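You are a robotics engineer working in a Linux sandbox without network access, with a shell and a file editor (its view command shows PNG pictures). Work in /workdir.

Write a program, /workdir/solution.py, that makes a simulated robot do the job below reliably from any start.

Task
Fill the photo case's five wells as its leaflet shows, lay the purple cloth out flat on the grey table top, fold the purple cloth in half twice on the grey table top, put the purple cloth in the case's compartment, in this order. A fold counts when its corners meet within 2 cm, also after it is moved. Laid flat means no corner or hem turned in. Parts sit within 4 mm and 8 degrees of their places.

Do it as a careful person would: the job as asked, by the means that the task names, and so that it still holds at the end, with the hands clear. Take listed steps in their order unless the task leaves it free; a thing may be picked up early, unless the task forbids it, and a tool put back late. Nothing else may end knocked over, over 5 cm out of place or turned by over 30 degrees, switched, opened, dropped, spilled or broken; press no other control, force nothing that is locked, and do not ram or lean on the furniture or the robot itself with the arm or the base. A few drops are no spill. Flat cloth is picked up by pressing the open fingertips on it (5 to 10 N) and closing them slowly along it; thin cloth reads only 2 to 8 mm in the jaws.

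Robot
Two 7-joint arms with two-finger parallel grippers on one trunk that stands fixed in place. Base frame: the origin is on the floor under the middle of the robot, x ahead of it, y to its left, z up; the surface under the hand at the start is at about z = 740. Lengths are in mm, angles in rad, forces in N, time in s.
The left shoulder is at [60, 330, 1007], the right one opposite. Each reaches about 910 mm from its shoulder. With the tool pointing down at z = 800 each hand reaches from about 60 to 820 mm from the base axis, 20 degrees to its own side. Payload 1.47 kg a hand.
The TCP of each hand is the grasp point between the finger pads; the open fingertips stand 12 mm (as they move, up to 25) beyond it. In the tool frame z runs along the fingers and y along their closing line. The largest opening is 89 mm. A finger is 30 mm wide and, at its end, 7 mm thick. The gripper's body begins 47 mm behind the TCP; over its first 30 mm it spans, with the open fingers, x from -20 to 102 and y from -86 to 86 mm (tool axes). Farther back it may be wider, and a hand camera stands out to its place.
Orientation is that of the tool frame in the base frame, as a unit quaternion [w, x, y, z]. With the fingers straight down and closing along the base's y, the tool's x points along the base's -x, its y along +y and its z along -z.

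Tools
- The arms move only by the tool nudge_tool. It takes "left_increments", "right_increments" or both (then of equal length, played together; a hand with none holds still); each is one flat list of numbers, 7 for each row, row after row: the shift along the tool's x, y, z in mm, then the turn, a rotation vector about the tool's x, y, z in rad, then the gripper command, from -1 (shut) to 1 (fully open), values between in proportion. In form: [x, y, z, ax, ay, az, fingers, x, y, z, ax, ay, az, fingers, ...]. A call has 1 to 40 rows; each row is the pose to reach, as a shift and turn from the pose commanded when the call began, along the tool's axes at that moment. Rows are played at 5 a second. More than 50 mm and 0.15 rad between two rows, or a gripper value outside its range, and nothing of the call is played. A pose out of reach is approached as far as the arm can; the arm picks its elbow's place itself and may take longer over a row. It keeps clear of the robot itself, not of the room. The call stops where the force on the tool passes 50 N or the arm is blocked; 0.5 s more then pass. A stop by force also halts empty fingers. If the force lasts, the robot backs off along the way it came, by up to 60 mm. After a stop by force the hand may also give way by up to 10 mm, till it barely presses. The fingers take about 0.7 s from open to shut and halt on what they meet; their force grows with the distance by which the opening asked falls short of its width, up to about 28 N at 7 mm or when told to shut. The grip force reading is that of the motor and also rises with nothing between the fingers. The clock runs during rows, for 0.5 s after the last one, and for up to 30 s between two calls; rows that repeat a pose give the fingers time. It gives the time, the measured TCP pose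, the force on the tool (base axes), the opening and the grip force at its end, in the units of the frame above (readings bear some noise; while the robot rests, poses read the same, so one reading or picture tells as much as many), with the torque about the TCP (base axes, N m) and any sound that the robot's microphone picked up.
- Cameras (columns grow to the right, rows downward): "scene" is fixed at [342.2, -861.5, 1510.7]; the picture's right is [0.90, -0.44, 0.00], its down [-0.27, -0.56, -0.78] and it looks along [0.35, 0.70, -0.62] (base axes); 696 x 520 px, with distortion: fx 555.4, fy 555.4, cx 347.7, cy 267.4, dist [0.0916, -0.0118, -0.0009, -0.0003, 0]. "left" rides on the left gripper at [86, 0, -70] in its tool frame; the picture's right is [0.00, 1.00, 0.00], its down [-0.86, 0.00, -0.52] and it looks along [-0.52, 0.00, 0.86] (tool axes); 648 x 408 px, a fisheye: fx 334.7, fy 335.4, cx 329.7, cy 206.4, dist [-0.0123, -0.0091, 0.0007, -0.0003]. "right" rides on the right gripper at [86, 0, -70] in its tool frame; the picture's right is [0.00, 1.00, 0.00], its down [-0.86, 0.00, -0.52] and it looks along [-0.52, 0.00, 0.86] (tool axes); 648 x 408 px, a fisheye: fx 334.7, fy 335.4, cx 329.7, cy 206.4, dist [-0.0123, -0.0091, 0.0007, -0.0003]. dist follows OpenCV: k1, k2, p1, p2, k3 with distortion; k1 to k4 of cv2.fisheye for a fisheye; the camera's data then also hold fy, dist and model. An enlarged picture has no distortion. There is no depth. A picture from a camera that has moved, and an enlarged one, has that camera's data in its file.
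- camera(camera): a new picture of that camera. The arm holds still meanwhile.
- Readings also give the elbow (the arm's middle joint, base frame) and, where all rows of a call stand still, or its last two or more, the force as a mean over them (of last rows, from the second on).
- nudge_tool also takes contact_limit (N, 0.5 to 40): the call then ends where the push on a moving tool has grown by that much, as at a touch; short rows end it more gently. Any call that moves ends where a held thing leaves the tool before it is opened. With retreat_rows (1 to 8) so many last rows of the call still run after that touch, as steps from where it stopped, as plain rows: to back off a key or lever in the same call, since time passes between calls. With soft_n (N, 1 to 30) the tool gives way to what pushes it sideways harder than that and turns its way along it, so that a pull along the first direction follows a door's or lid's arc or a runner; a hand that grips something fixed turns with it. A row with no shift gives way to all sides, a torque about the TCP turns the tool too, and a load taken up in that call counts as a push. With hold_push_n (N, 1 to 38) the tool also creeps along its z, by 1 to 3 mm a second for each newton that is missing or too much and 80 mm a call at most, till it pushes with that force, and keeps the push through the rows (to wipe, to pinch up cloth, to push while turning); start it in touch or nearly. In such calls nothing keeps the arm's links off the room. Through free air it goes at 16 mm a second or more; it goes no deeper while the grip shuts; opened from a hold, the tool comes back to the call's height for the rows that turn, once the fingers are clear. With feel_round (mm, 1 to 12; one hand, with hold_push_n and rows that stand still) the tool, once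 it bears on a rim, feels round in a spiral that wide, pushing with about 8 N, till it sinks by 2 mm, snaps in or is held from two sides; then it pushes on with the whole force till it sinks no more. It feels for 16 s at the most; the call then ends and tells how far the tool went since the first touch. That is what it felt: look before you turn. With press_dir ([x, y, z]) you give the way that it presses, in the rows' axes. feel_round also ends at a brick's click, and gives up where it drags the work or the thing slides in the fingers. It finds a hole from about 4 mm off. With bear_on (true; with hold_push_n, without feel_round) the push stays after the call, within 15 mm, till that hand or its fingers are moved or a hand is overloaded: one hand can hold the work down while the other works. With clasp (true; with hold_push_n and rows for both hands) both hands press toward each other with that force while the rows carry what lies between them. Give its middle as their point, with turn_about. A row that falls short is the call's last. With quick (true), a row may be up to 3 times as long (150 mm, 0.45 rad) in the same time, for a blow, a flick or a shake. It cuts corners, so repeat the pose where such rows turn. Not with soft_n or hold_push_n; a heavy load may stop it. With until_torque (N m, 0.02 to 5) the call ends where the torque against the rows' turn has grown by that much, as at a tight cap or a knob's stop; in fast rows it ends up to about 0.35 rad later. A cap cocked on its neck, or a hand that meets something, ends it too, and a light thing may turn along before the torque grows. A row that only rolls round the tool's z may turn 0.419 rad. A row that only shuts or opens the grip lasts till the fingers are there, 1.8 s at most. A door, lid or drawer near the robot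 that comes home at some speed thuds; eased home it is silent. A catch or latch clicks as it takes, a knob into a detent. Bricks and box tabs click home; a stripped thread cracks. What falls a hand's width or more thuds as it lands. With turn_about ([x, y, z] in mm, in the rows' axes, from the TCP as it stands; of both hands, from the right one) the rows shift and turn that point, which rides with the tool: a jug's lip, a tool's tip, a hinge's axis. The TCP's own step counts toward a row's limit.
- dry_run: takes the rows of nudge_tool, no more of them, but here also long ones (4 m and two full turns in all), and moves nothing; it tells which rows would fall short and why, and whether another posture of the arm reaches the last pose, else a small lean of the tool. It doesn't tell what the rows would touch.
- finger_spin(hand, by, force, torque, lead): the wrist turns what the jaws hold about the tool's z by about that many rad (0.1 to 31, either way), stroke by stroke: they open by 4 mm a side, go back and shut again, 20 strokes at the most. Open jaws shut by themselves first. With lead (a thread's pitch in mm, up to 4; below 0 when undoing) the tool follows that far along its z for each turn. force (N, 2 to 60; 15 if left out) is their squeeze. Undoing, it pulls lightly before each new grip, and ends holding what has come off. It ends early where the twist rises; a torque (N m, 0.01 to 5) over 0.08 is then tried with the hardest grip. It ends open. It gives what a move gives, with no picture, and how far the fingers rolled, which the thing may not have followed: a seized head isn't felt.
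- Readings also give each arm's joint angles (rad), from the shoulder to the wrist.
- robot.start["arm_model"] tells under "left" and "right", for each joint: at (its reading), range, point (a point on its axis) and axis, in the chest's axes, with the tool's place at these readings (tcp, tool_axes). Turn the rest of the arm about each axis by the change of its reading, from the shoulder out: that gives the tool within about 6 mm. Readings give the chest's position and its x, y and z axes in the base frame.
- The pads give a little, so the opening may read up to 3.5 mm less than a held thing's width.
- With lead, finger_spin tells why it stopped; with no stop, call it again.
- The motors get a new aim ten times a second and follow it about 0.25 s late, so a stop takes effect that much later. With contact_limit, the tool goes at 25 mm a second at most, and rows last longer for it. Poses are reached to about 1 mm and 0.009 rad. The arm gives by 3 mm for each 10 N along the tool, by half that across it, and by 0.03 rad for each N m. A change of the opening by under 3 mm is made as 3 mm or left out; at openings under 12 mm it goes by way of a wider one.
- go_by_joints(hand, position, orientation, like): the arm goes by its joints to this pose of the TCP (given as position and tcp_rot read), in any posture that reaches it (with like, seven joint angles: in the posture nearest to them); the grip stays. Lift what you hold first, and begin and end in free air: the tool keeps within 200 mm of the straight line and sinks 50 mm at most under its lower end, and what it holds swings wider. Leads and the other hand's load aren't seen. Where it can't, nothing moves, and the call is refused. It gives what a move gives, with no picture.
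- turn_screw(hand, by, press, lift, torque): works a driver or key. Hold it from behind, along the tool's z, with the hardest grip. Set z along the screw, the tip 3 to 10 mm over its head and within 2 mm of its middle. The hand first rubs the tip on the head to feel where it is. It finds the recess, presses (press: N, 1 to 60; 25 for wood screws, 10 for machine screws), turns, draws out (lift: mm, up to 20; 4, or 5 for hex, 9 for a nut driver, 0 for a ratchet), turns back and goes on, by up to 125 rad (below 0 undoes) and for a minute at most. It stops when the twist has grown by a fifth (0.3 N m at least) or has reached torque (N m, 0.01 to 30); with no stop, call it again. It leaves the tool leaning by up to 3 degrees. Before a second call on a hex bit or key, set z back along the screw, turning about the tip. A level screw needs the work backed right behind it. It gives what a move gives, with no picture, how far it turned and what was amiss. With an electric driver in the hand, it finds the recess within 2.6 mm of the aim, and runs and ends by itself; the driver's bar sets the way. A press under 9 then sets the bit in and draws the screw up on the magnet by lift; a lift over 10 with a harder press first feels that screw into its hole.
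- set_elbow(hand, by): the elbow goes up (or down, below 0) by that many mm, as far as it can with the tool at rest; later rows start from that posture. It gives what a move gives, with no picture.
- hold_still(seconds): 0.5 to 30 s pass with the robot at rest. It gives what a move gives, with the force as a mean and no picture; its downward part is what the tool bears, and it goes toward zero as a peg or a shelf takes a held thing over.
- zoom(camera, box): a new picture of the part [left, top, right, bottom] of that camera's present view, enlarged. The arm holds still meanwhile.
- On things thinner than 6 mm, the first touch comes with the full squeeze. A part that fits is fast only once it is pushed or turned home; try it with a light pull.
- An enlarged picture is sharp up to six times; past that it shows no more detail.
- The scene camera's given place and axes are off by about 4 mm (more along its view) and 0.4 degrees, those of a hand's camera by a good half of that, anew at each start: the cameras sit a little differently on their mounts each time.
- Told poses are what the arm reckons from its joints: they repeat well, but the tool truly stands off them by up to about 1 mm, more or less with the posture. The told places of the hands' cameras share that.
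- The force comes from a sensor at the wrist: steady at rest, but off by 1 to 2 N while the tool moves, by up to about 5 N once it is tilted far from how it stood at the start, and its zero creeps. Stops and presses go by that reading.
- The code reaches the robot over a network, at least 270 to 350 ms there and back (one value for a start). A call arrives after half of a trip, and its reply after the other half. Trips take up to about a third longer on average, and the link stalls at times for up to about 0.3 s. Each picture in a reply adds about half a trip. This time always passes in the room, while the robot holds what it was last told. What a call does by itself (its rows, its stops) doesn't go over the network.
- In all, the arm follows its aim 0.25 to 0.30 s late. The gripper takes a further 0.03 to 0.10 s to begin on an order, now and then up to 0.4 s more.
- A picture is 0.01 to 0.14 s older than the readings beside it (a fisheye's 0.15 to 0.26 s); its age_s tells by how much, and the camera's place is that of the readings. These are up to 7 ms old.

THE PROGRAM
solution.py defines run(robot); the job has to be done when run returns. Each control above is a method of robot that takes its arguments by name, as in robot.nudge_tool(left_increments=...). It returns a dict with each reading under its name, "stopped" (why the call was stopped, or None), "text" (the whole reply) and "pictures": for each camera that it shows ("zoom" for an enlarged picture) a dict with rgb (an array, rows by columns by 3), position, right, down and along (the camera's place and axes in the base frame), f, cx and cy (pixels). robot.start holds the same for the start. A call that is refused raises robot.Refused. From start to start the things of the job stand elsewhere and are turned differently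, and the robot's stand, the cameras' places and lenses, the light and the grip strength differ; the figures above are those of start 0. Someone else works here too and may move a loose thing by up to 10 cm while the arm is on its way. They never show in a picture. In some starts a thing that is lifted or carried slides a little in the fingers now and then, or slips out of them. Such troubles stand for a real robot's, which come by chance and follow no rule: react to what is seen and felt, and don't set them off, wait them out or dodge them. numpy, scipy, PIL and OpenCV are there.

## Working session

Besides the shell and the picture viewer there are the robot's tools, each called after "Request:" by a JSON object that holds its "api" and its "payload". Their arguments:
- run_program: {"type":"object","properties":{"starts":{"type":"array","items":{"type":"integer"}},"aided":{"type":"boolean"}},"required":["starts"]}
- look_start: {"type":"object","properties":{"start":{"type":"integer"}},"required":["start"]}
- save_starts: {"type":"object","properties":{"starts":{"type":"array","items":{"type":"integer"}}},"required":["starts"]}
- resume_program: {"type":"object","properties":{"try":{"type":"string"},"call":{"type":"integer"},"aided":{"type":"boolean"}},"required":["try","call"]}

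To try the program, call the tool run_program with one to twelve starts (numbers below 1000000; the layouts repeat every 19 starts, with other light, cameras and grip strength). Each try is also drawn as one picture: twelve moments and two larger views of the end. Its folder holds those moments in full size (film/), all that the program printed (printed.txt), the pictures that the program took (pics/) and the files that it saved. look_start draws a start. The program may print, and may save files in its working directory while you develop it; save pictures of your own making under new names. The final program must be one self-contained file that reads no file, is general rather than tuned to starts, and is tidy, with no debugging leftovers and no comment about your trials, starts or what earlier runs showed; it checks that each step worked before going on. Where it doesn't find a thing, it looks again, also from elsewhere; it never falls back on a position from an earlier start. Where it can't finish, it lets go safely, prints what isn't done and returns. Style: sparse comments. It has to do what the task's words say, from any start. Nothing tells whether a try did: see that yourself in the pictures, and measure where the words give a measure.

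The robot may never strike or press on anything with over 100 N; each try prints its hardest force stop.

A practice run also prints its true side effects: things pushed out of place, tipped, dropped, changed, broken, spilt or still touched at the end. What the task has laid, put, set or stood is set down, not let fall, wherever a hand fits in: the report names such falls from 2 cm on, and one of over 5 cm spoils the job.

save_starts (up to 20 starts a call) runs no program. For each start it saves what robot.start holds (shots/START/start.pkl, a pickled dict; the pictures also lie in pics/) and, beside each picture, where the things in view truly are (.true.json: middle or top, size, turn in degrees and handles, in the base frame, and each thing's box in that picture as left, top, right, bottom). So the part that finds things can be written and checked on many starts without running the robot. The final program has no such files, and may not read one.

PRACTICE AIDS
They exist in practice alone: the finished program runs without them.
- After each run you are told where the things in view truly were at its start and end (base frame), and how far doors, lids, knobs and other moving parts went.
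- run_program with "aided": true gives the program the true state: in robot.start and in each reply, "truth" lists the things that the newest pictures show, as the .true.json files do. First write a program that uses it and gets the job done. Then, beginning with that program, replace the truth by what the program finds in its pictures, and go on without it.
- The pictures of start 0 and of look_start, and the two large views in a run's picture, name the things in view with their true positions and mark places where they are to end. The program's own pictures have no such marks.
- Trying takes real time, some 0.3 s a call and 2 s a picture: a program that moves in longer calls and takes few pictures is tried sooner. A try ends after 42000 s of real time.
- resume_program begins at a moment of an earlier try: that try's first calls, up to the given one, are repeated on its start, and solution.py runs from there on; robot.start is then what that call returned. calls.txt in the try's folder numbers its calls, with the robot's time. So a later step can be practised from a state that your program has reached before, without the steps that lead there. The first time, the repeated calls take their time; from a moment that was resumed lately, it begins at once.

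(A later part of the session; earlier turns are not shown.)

```bash
cd /workdir && cat v/head.py; cat v/x_64.py; cat build.py
```

```text
exec(open('/workdir/exp.py').read())
import traceback
def setup(api):
    global x,b,room,f,L,R
    x=Spy(api); b=Robot(x); room=Room(b); T=TrueRoom(x)
    room.table,room.case=T.table,T.case; room.check_case=lambda v:0; room.look_for_case=lambda:0
    C=x.cloth()[:,:2]; room.cloth=np.array(x.truth['purple cloth']['centre'][:2]); f=Folder(b,room); L,R=b.hands
def rep(n,hands=()):
    t=x.truth['purple cloth']; C=np.array(t['own_corners']); a=heading(f.ahead); m=C.mean(0); D=C-m
    say(n,'at',m.round(),'fwd',(D[:,:2]@a).round(),'lat',(D[:,:2]@left_of(a)).round(),'z',D[:,2].round(),'max',round(np.linalg.norm(C[:,None]-C,axis=2).max()),'top',t['top_z'],L.width,R.width)
    for h in hands: closeup(b,h)
def run(api):
    setup(api)
    try: go()
    except Exception: say(traceback.format_exc())

Spy.cap=58*60
VARS=dict(A=(0,[(0,0,40,12),(70,0,40,12),(45,30,40,20),(45,30,40,26)]),
 B=(0,[(0,0,40,12),(45,30,40,20),(45,30,40,26)]),
 C=(0,[(0,0,72,10),(70,0,44,10),(45,30,24,18),(45,30,24,26)]),
 D=(24,[(0,0,30,8),(55,12,30,12),(45,30,30,22),(45,30,30,26)]),
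 E=(0,[(0,0,56,8),(60,0,30,8),(32,18,22,12)]))
_pd0=Folder.pinch_doubled
def _pd(self,grasp,route,shape):
    global LOOP_STAGES
    x=Spy.me; b=self.robot; name='ABCDE'[self.k%5]; self.k+=1; self.seed,LOOP_STAGES=VARS[name]
    real=time.time()-x.t0>40*60; say('VAR',name,real)
    if not _pd0(self,grasp,route,shape): say('  PROXY',name,'fail'); return False
    e,c=grasp.hands; b.follow({h:[(h.pos+40*UP,None,None)] for h in route},speed=60)
    C=x.cloth(); n=unit(e.fingertips()[:2]-c.fingertips()[:2]); D=C[:,:2]-c.fingertips()[:2]; P=np.c_[D@left_of(n),D@n,C[:,2]-741]; M=P.copy(); M[:,0]=abs(M[:,0])
    say('  PROXY',name,round(np.linalg.norm(M[:,None,:2]-M[:,:2],axis=2).max()),[h.width for h in route],P.round().T,b.zoom(e,e.fingertips()-20*UP,75) and x.n)
    if real and 2.3<e.width<9: self.laid=True; return True
    b.follow({h:[(h.pos-40*UP,None,None)] for h in route},speed=60); self.release(list(route),40); return False
Folder.pinch_doubled=_pd
_survey0=Folder.survey
def _survey(self,z=TABLE_Z+2,yaw=180):
    s=_survey0(self,z,yaw); x=Spy.me; C=np.array(x.truth['purple cloth']['own_corners'])
    if z>TABLE_Z+3 and s.share<0.6:
        a=heading(self.ahead); D=C-C.mean(0)
        say('  REP fwd',(D[:,:2]@a).round(),'lat',(D[:,:2]@left_of(a)).round(),'z',C[:,2]-741)
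    return s
Folder.survey=_survey
def _work(self):
    x=Spy.me; f=self.folder; f.chance=np.random.default_rng(x.no); f.k=x.no; f.low_nose=x.no%3>0
    self.room.survey(); self.done=1; self.packer.make_room()
    s=f.survey()
    while 1:
        s=self.lay_flat(s); say('PHASE fold the cloth'); f.fold(s); s=f.survey(745)
        while f.is_strip(s):
            say('PHASE fold the cloth again')
            if not f.fold_again(s): say('NO WAY'); break
            s=f.survey(747)
            if getattr(f,'laid',0):
                s=f.survey(749)
                for _ in range(4):
                    f.is_packet(s); say('PHASE put'); f.stow(s); s=f.survey(754)
                    if f.is_stowed(s): say('SUCCESS'); return
                return
            for _ in range(2):
                say('PHASE smooth'); ok=f.smooth_strip(s); s=f.survey(745)
                if not ok: say('NO SMOOTH')
                if not ok or f.is_strip(s): break
        say('PHASE again')
Job.work=_work
"""build.py [dev]: dev = thin loader of a frozen copy with logging; else the final file"""
import sys,re,time
src=''.join(open(f'/workdir/src/{f}.py').read() for f in open('/workdir/src/ORDER').read().split())
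if sys.argv[1:]:
    spy=open('/workdir/dev.py').read(); spy=spy[spy.index('class Spy'):]
    out=src+'\nimport sys,time,pickle,os,json\n'+spy
    for f in sys.argv[2:]: out+=open(f).read()
else:
    lines=[l for l in src.split('\n') if not re.match(r'\s*(say\(|Spy\.me)',l) and not l.endswith('# dev')]
    out='\n'.join(lines)
compile(out,'solution.py','exec'); open('/workdir/solution.py','w').write(out); print(len(out.split('\n')),'lines')
```

```bash
cd /workdir && cat v/f1stat.py; cat v/curls.py; cat dev.py | sed -n 1,200p
```

```text
import re,glob,sys,numpy as np
for d in sorted(sum((glob.glob('runs/'+g) for g in sys.argv[1].split(',')),[])):
    T=open(d+'/log.txt').read().split('\n'); last=None; st=0
    for i,l in enumerate(T):
        if l=='PHASE fold the cloth': st=1; before=last; way=None
        if st and l.startswith('  way'): way=l
        if l.startswith('survey'):
            c=T[i+1]; C=np.array(eval(c[8:c.index(']]')+2]),float); last=C; lo=c[c.index(']]')+2:].split()[:2]
            if st and way:
                st=0; m=re.search(r'\] (-?\d+) -> (\[.*?\]) (\d+)',way); a0=np.radians(float(m[1])); end=np.array(eval(m[2])); a=np.radians(float(m[3]))
                h0=np.array([np.cos(a0),np.sin(a0)]); h=np.array([np.cos(a),np.sin(a)]); n=np.array([-h[1],h[0]])
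                front=(before[:,:2]-before[:,:2].mean(0))@h0>0
                s=''
                for side in (1,-1):
                    for k in sorted(range(4),key=lambda k:-front[k].astype(int)):
                        lat=(C[k,:2]-end)@n
                        if lat*side>0: s+=f" {'B' if front[k] else 'T'}{k}:z{before[k,2]-741:2.0f}>({-(C[k,:2]-end)@h:3.0f},{abs(lat):3.0f},{C[k,2]-741:2.0f})"
                    s+=' |'
                D=eval(c[c.index(' d ')+3:]); print(d[5:].replace('_start','_').ljust(8),s,sorted(D)[:2],*lo)
exec(open('dev.py').read())
import re
for d in sorted(sum((glob.glob('runs/'+g) for g in sys.argv[1].split(',')),[])):
    L=open(d+'/log.txt').read().split('\n'); out=[]; act=''; spots=[]; C0=None
    for i,l in enumerate(L):
        if l.startswith('PHASE fold the cloth'): break
        if l.startswith('  way') and not act: spots=[np.array(eval(s)) for s in re.findall(r"\('[lr]', ?(\[.*?\])",l)]; act='w'
        if l.startswith('  pinched') and C0 is not None and spots:
            W=eval(l[10:]); act=' '.join('c%d@%d'%(np.linalg.norm(C0[:,:2]-s,axis=1).argmin(),np.linalg.norm(C0[:,:2]-s,axis=1).min())+'w%.0f'%w for s,w in zip(spots,W))
        if l.startswith('  span'): act+='(%d)'%float(l.split()[1])
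        if l.startswith('survey') and L[i+1].startswith('   true'):
            sh=float(l.split(']')[1].split()[0]); c=L[i+1]; C0=np.array(eval(c[8:c.index(']]')+2]))
            e=C0[2]-C0[0]; g=C0[3]-C0[1]; face='+-'[int(e[0]*g[1]-e[1]*g[0]<0)]
            if act or not out: out.append(f"{act} ->{sh:.0f}"+(face+' z'+','.join(str(z-741) for z in C0[:,2]) if sh>55 else ''))
            act=''; spots=[]
    print(d[5:],' | '.join(out[1:8]),'END',C0[:,2]-741 if C0 is not None else '')
"""helpers for experiments"""
import sys,time,pickle,os,json
for _f in open('/workdir/src/ORDER').read().split(): exec(compile(open(f'/workdir/src/{_f}.py').read(),_f+'.py','exec'))
class Spy:
    """logs calls; keeps the truth if there is one"""
    def __init__(s,api):
        Spy.me=s; s._a=api; s.start=dict(api.start); s.Refused=api.Refused; s.n=0; s.truth={}; s.pics=[]; s.state=s.start
        s.no=int(os.getcwd().split('start')[-1]); s0=f'/workdir/v/start{s.no}.pkl'
        if s.start.get('t')==0: pickle.dump(s.start,open(s0,'wb'))
        else:
            s0=pickle.load(open(s0,'rb')); s.start['arm_model']=s0['arm_model']; s.start['pictures']=s0['pictures']
        s.log=open('log.txt','w',buffering=1); s._t(s.start); s.t0=time.time()
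        if 'left_position' not in s.start: s.start.update({k:v for k,v in s.hold_still(seconds=0.5).items() if k!='pictures'})
    def _t(s,r):
        for t in r.get('truth') or []: s.truth[t['name']]=t
    def say(s,*a): print(*a,file=s.log)
    def __getattr__(s,name):
        def call(**kw):
            if time.time()-s.t0>getattr(Spy,'cap',9e9): Spy.cap=9e9; raise GiveUp('CAP')
            t=time.time(); r=getattr(s._a,name)(**kw); s.n+=1; s._t(r)
            opts={k:(len(v)//7 if k.endswith('increments') else np.round(v).tolist() if k=='box' else v) for k,v in kw.items()}
            line=f"[{s.n}] {name} {opts} real={time.time()-t:.1f}/{time.time()-s.t0:.0f}".replace('_increments','').replace("'",'').replace('nudge_tool ','')
            if 'left_position' in r:
                s.state=r
                line+=f" t={r['t']}"
                for h in ('left','right'):
                    if h+'_increments' in kw or kw.get('hand')==h: line+=f" {h[0].upper()}{r[h+'_position']} F{r[h+'_ft_force']} w{r[h+'_width']} q{np.round(r[h+'_joint angles'],1).tolist()}".replace(', ',',')
                extra=[l for l in r['text'].split('\n') if not l.startswith(('left_','right_','t:','chest','left joints','right joints'))]
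                if extra: line+=' !! '+str(extra)[:170]
            elif name=='dry_run': line+=r['text']
            for c,p in r.get('pictures',{}).items():
                side=kw.get('camera'); q=dict(p); q['rgb']=cv2.imencode('.png',p['rgb'])[1]
                q.update(n=s.n,side=side,truth=dict(s.truth),tool=[s.state.get(f'{side}_{k}') for k in ('position','tcp_rot','width')])
                os.makedirs('pk',exist_ok=True); pickle.dump(q,open(f'pk/{s.n:03d}.pkl','wb'))
            s.say(line)
            return r
        return call
    def cloth(s):
        t=s.truth.get('purple cloth')
        if t: s.say('   true',np.int32(t['own_corners']).tolist(),t['lies_open'],t['top_z'],'d',[round(norm(np.subtract(t['own_corners'][i],t['own_corners'][j]))) for i,j in ((0,1),(1,2),(2,3),(3,0),(0,2),(1,3))]); return np.array(t['own_corners'])
def cam_pose(cam_at,yaw,pitch):
    R=tool_axes(yaw,pitch); return np.array(cam_at,float)-R@CAMERA_IN_TOOL,R
def load(f):
    q=pickle.load(open(f,'rb')); q['rgb']=cv2.imdecode(q['rgb'],1); tool=None
    if q['tool'][0] is not None:
        w,x,y,z=q['tool'][1]; tool=(np.array(q['tool'][0]),Rotation.from_quat([x,y,z,w]).as_matrix(),q['tool'][2])
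    v=View(q,tool); v.truth=q['truth']; v.side=q['side']; v.n=q['n']; v.width=q['tool'][2]; return v

def say(*a): print(*[np.round(x,1).tolist() if isinstance(x,(np.ndarray,float)) else x for x in a],file=Spy.me.log if hasattr(Spy,'me') else sys.stdout)
class TrueRoom:
    def __init__(s,x):
        sys.path.insert(0,'/workdir'); T={}
        for c in ['scene','left','right']:
            for t in json.load(open(f'/workdir/shots/{x.no%19}/pics/000_{c}.true.json'))['things']: T[t['name']]=t
        s.table=Box(T['grey table top']['top'],0,787,910); c=T['orange photo case']; s.case=Box(c['centre'],c['yaw']+90,336,216,766); s.cloth=np.array(T['purple cloth']['centre'][:2])
import glob
def views(d): return [load(f) for f in sorted(glob.glob(d+'/pk/*.pkl'))]
```

```bash
cd /workdir && ls runs | tail -40; grep -v "^ *w \|match\|way" runs/064_start152*/log.txt | cut -c1-260 | head -70
```

```text
055_start127
055_start129
055_start130
055_start132
055_start133
055_start134
055_start136
055_start137
055_start138
056_start132
057_start132
058_start132
059_start132
060_start132
061_start132
062_start132
063_start139
063_start140
063_start141
063_start142
063_start143
063_start144
063_start145
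063_start146
063_start147
063_start148
063_start149
063_start150
064_start151
064_start152
064_start153
064_start154
064_start155
064_start156
064_start157
064_start158
064_start159
064_start160
064_start161
064_start162
[1] {left: 13, right: 13} real=2.1/2 t=3.3 L[480.1,278.3,1235.9] F[0.1,-0.6,-1.4] w88.8 q[0.4,-0.1,-0.4,1.4,0.3,1.8,-1.5] R[479.8,-276.2,1229.7] F[-0.7,0.4,-0.3] w88.8 q[1.2,-0.2,-1.1,1.4,0.2,1.8,-1.4]
[2] camera {camera: left} real=1.2/3
[3] camera {camera: right} real=1.4/5
  room [699.5, -10.0] [559.2, -133.9] 5.8 [416.3, 129.7]
[4] {left: 13, right: 13} real=2.8/9 t=8.6 L[370.0,130.2,1139.3] F[0.2,-0.6,-1.4] w88.8 q[0.2,-0.7,0.4,2.3,0.0,1.2,0.5] R[369.5,-430.3,1031.8] F[0.0,0.0,-0.2] w88.8 q[0.7,-0.8,-0.7,2.3,-0.5,1.5,-1.3]
[5] camera {camera: left} real=1.5/11
[6] zoom {camera: left, box: [227.0, 85.0, 420.0, 278.0]} real=1.0/12
survey [414.7, 129.8] 24.9 [([433.0, 28.0], 1.0), ([503.0, 101.0], 1.3), ([500.0, 196.0], 4), ([466.0, 260.0], 4), ([402.0, 224.0], 0.4), ([303.0, 118.0], 1.3), ([325.0, 46.0], 2.2), ([444.0, 90.0], 4), ([509.0, 150.0], 4), ([453.0, 200.0], 4)] [151, 193, 137,
   true [[456, 253, 741], [487, 131, 741], [344, 104, 741], [334, 107, 741]] 0.25 803.0 d [126, 146, 10, 190, 186, 155]
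  neat same 0 [np.float64(7.00432509904863)] 7.0
[7] set_elbow {hand: right, by: 40.954619240414445} real=8.9/97 t=26.0 R[369.0,-430.5,1032.0] F[0.0,0.2,-0.1] w88.8 q[0.1,-0.6,-0.3,2.3,-0.2,1.3,-1.6]
[8] set_elbow {hand: left, by: 13.379299145680022} real=1.1/98 t=27.3 L[370.1,130.2,1139.2] F[0.1,-0.6,-1.2] w88.8 q[0.4,-0.7,0.2,2.3,-0.1,1.2,0.7]
[9] {left: 21, right: 21} real=3.8/104 t=33.3 L[471.9,242.6,834.7] F[0.1,-0.4,-1.0] w49.2 q[0.0,0.0,0.1,2.5,0.3,0.6,1.8] R[493.0,128.7,831.4] F[-0.1,0.1,-0.4] w48.8 q[0.6,0.7,0.3,1.5,-0.2,1.0,2.2]
[10] {right: 15, left: 15, contact_limit: 5} real=10.7/115 t=37.3 L[472.1,243.2,767.3] F[-0.2,-0.4,-0.8] w49.2 q[0.0,0.2,0.1,2.5,0.3,0.4,1.7] R[491.5,130.1,766.6] F[0.2,-0.1,1.8] w48.8 q[0.6,0.8,0.3,1.5,-0.3,0.9,2.3] !! ["stopped in row 15 (right hand): the fo
[11] {right: 9, left: 9, hold_push_n: 8.0} real=7.5/122 t=39.2 L[473.5,242.9,766.4] F[0.0,-0.4,-0.9] w42.4 q[0.0,0.2,0.1,2.5,0.3,0.4,1.7] R[491.7,130.4,767.5] F[-0.1,-0.1,2.0] w40.0 q[0.6,0.8,0.3,1.5,-0.3,0.9,2.3] !! ['stopped in row 4 (left hand): the held th
[12] {right: 8, left: 8, hold_push_n: 8.0} real=62.1/184 t=47.0 L[473.7,242.3,767.1] F[-3.7,-0.2,9.2] w3.2 q[0.1,0.2,0.1,2.5,0.3,0.4,1.7] R[492.8,132.0,768.7] F[0.3,0.2,6.7] w10.4 q[0.6,0.8,0.3,1.5,-0.3,0.9,2.3]
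  pinched [10.4, 3.2]
   true [[468, 267, 740], [493, 140, 740], [346, 104, 741], [337, 107, 741]] 0.24 799.0 d [129, 151, 9, 207, 204, 159]
[13] {right: 2, left: 2} real=10.8/195 t=48.2 L[471.9,243.6,779.0] F[0.0,-0.3,-1.2] w3.2 q[0.0,0.2,0.1,2.5,0.3,0.4,1.7] R[490.7,128.1,775.5] F[0.2,-0.1,0.1] w8.4 q[0.6,0.8,0.3,1.5,-0.3,0.9,2.3]
  lifted [8.4, 3.2]
[14] {right: 13, left: 13} real=24.2/219 t=51.7 L[371.2,286.1,1096.2] F[0.2,-0.3,-0.9] w3.2 q[0.0,-0.6,-0.0,2.2,0.2,1.5,1.6] R[372.2,178.4,1093.4] F[0.1,0.1,-0.1] w3.2 q[0.8,0.5,0.3,1.0,-0.1,1.6,2.7]
   true [[371, 311, 1068], [406, 211, 1058], [341, 118, 846], [353, 271, 846]] 0.11 1112.0 d [106, 240, 153, 226, 296, 227]
[15] {right: 40, left: 40, contact_limit: 3} real=17.2/237 t=54.4 L[371.1,316.8,1095.8] F[0.1,-0.3,-1.2] w2.4 q[-0.0,-0.6,-0.1,2.2,0.1,1.5,1.5] R[372.0,147.8,1093.8] F[0.0,-0.1,-0.2] w3.2 q[0.8,0.4,0.3,1.2,-0.1,1.6,2.6] !! ["stopped in row 10 (left hand): the 
  span 160.6 [3.2, 2.4]
   true [[371, 342, 1067], [405, 180, 1055], [339, 88, 842], [385, 257, 832]] 0.12 1108.0 d [166, 241, 175, 250, 341, 237]
[16] {right: 27, left: 27} real=36.9/274 t=61.2 L[610.4,207.4,803.1] F[-0.1,-0.7,-1.6] w2.4 q[0.0,0.4,0.2,2.1,0.4,0.4,1.3] R[606.2,38.7,799.9] F[0.2,0.7,-0.4] w3.2 q[0.6,0.7,0.1,1.7,-0.5,0.6,2.6]
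   true [[619, 230, 774], [651, 68, 769], [387, -45, 740], [362, 185, 741]] 0.51 819.0 d [165, 289, 231, 263, 361, 313]
[17] {right: 9, left: 9, contact_limit: 6} real=15.0/289 t=63.9 L[640.9,199.6,783.0] F[0.3,-0.3,-1.2] w2.4 q[0.4,0.5,-0.2,2.1,0.1,0.2,1.8] R[637.1,40.3,780.7] F[0.0,0.7,0.5] w3.2 q[0.7,0.8,-0.1,1.7,-0.7,0.4,2.8]
[18] {right: 2, left: 2} real=6.3/295 t=65.2 L[663.0,199.6,790.4] F[0.4,-0.4,-0.7] w50.4 q[0.4,0.6,-0.2,2.0,0.1,0.3,1.8] R[657.1,40.4,791.3] F[0.4,1.2,-0.2] w50.0 q[0.7,0.8,-0.1,1.6,-0.6,0.4,2.7]
[19] {right: 4, left: 4} real=3.9/299 t=66.9 L[653.2,200.2,859.0] F[0.3,-0.6,-1.2] w50.4 q[0.5,0.4,-0.3,2.0,0.0,0.4,1.8] R[644.3,40.3,858.2] F[0.3,0.9,-0.4] w50.0 q[0.7,0.6,-0.1,1.6,-0.6,0.5,2.6]
[20] camera {camera: right} real=1.2/301
[21] camera {camera: left} real=0.8/301
[22] {left: 13, right: 13} real=2.6/304 t=71.6 L[449.2,120.1,1139.7] F[0.1,-0.6,-1.7] w88.8 q[0.7,-0.4,-0.1,2.1,-0.3,1.1,0.7] R[369.6,-430.3,1032.1] F[0.1,0.0,0.1] w50.0 q[0.1,-0.6,-0.3,2.3,-0.2,1.3,1.9]
[23] camera {camera: left} real=0.9/305
[24] zoom {camera: left, box: [223.0, 35.0, 461.0, 269.0]} real=1.1/306
survey [545.0, 90.4] 55.8 [([702.0, 45.0], 4), ([700.0, 129.0], 4), ([662.0, 233.0], 2.1), ([386.0, 168.0], 0.1), ([420.0, -42.0], 0.0), ([700.0, 65.0], 4), ([648.0, 198.0], 4)] [232, 289, 213, 300]
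   true [[652, 237, 741], [705, 46, 741], [418, -40, 740], [388, 169, 741]] 0.54 782.0 d [198, 300, 211, 273, 363, 340]
  neat same 0 [np.float64(15.892643493456987)] 8.5
[25] {left: 20, right: 20} real=10.5/332 t=91.9 L[413.4,152.9,861.1] F[0.4,-0.2,-0.5] w54.8 q[0.7,-0.1,-0.2,2.5,-0.1,0.7,0.8] R[628.3,129.5,854.0] F[0.3,0.2,-0.2] w50.0 q[0.6,0.8,0.0,1.3,0.1,0.7,-0.1]
[26] {left: 3, right: 3} real=1.2/333 t=93.3 L[410.1,156.8,832.4] F[0.3,0.3,-0.5] w49.6 q[0.7,-0.0,-0.2,2.5,-0.0,0.7,0.8] R[650.4,186.3,835.9] F[-0.4,0.6,-0.6] w50.0 q[0.7,1.1,0.1,0.8,0.0,0.9,-0.3]
[27] {right: 15, left: 15, contact_limit: 5} real=7.4/340 t=97.4 L[410.6,155.8,764.7] F[0.3,0.0,0.3] w49.6 q[0.7,0.2,-0.2,2.5,0.1,0.4,0.7] R[651.5,186.6,768.2] F[-0.2,0.6,0.3] w50.0 q[0.7,1.2,0.1,0.8,0.0,0.8,-0.3] !! ["stopped in row 15 (left hand): the force 
[28] {right: 9, left: 9, hold_push_n: 8.0} real=32.1/372 t=105.2 L[413.4,154.4,766.3] F[1.5,-0.9,7.6] w5.6 q[0.7,0.2,-0.2,2.5,0.1,0.4,0.7] R[654.5,189.8,770.0] F[-1.9,-0.1,8.3] w4.4 q[0.7,1.2,0.1,0.8,0.0,0.8,-0.3]
  pinched [4.4, 5.6]
   true [[673, 256, 746], [706, 46, 741], [418, -40, 740], [401, 153, 742]] 0.52 780.0 d [213, 301, 194, 291, 391, 323]
[29] {right: 2, left: 2} real=9.7/382 t=106.9 L[407.3,157.8,775.9] F[0.6,0.2,-0.6] w2.0 q[0.7,0.1,-0.2,2.5,0.0,0.5,0.7] R[649.7,184.5,776.0] F[-1.0,0.4,-0.5] w2.0 q[0.7,1.2,0.1,0.9,0.0,0.8,-0.3]
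  lifted [2.0, 2.0]
[30] {right: 24, left: 24} real=26.2/408 t=112.6 L[370.3,310.1,1094.4] F[0.3,-0.4,-1.3] w2.0 q[1.0,-0.9,-0.6,2.2,-0.4,1.5,-1.0] R[367.2,69.9,1094.5] F[0.6,0.3,-0.4] w2.0 q[1.4,0.3,-0.4,1.4,-0.2,1.7,2.6]
   true [[372, -7, 1074], [367, 41, 824], [343, 291, 759], [372, 318, 1069]] 0.15 1092.0 d [255, 259, 313, 325, 435, 370]
[31] {right: 28, left: 28, contact_limit: 3} real=6.1/414 t=114.0 L[369.5,313.2,1094.3] F[0.3,-2.3,-1.3] w2.0 q[1.0,-0.9,-0.6,2.2,-0.4,1.5,-1.0] R[366.2,66.1,1095.3] F[0.2,2.5,-0.2] w2.0 q[1.4,0.2,-0.4,1.4,-0.2,1.7,2.6] !! ["stopped in row 3 (left hand): the f
  span 246.7 [2.0, 2.0]
   true [[372, -11, 1074], [357, 46, 822], [350, 288, 759], [372, 321, 1069]] 0.14 1092.0 d [259, 250, 313, 332, 435, 370]
[32] {right: 24, left: 24} real=26.8/442 t=120.3 L[603.9,331.0,801.2] F[0.5,-1.6,-2.1] w2.0 q[1.9,-0.9,-2.0,2.2,-1.3,0.5,-0.9] R[608.2,87.4,801.6] F[0.4,1.6,-0.2] w2.0 q[0.9,1.1,-0.4,1.0,-0.0,1.2,2.4]
   true [[604, 12, 775], [359, 81, 741], [317, 311, 741], [614, 339, 778]] 0.65 799.0 d [257, 234, 301, 327, 416, 365]
[33] {right: 10, left: 10, contact_limit: 6} real=13.8/455 t=123.1 L[641.0,333.1,783.1] F[0.4,-2.1,-2.0] w2.0 q[2.0,-1.0,-2.1,2.0,-1.3,0.5,-0.9] R[637.9,89.0,782.5] F[0.2,2.1,-0.3] w2.0 q[1.1,1.1,-0.5,1.2,-0.2,0.8,2.6]
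[34] {right: 2, left: 2} real=4.2/460 t=124.4 L[662.0,331.6,792.1] F[0.4,-0.4,-2.0] w50.0 q[2.1,-1.0,-2.0,1.9,-1.2,0.6,-0.9] R[657.6,88.6,793.3] F[0.4,0.5,-0.2] w50.4 q[1.0,1.1,-0.5,1.1,-0.1,0.9,2.6]
[35] {right: 4, left: 4} real=1.0/461 t=126.0 L[652.0,337.5,859.8] F[0.3,-0.3,-2.0] w50.0 q[1.9,-0.9,-1.9,2.0,-1.1,0.7,-1.0] R[646.0,95.8,859.8] F[0.5,0.5,-0.2] w50.4 q[1.1,1.0,-0.5,1.1,-0.2,1.0,2.6]
[36] camera {camera: right} real=0.9/462
[37] camera {camera: left} real=0.9/462
[38] {left: 14, right: 14} real=2.5/466 t=130.9 L[447.9,204.9,1139.6] F[0.6,-0.2,-1.5] w88.8 q[1.1,-0.6,-0.5,2.2,-0.6,1.2,0.8] R[367.4,-428.5,1031.3] F[0.0,-0.1,-0.4] w50.4 q[0.8,-0.9,-0.8,2.3,-0.6,1.5,2.3]
[39] camera {camera: left} real=0.8/466
[40] zoom {camera: left, box: [211.0, 33.0, 471.0, 291.0]} real=0.9/467
survey [543.2, 200.1] 77.5 [([686.0, 18.0], 4), ([689.0, 349.0], 0.0), ([352.0, 312.0], 0.0), ([393.0, 84.0], 3.4), ([651.0, 62.0], 4)] [228, 323, 315, 348]
   true [[684, 18, 741], [392, 86, 741], [352, 317, 741], [694, 347, 741]] 0.76 776.0 d [300, 234, 343, 329, 447, 399]
  neat same 90 [np.float64(2.3845118500353775)] 2.4
[41] set_elbow {hand: left, by: 14.28130606192451} real=5.3/481 t=141.6 L[448.5,204.6,1139.6] F[0.3,-0.6,-1.5] w88.8 q[0.8,-0.6,-0.3,2.2,-0.4,1.1,0.6]
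[42] set_elbow {hand: right, by: 56.600079003000246} real=1.4/483 t=143.3 R[367.9,-428.7,1031.7] F[0.2,0.3,0.0] w50.4 q[0.1,-0.6,-0.3,2.3,-0.2,1.3,2.0]
[43] {left: 20, right: 20} real=3.6/487 t=148.8 L[565.4,271.7,977.8] F[0.6,-0.2,-1.1] w68.4 q[0.8,-0.0,-0.7,2.1,-0.1,0.9,0.2] R[370.8,-46.2,926.1] F[-0.1,-0.2,-0.5] w50.4 q[0.9,-0.1,-0.2,2.3,-0.0,1.0,0.0]
[44] {left: 19, right: 19} real=3.0/490 t=153.4 L[670.4,328.2,833.1] F[0.4,0.3,-0.8] w50.8 q[0.4,0.7,-0.6,1.6,0.4,1.0,-0.2] R[373.3,296.7,832.2] F[-0.3,0.1,-0.3] w50.4 q[1.0,1.0,0.2,0.9,-0.2,1.3,-2.1]
[45] {left: 15, right: 15, contact_limit: 5} real=5.2/495 t=157.5 L[671.2,329.9,764.8] F[0.7,0.0,0.0] w50.8 q[0.4,0.8,-0.5,1.6,0.5,0.9,-0.2] R[374.7,297.4,764.6] F[0.1,0.0,0.6] w50.4 q[1.0,1.1,0.2,0.9,-0.2,1.1,-2.1] !! ["stopped in row 15 (left hand): the forc
[46] {left: 9, right: 9, hold_push_n: 8.0} real=33.8/529 t=165.9 L[673.3,328.7,766.7] F[0.2,-1.0,8.7] w3.6 q[0.4,0.8,-0.5,1.6,0.5,0.9,-0.2] R[376.0,299.4,766.6] F[0.5,-0.3,7.7] w6.0 q[1.0,1.1,0.2,0.9,-0.2,1.1,-2.1]
```

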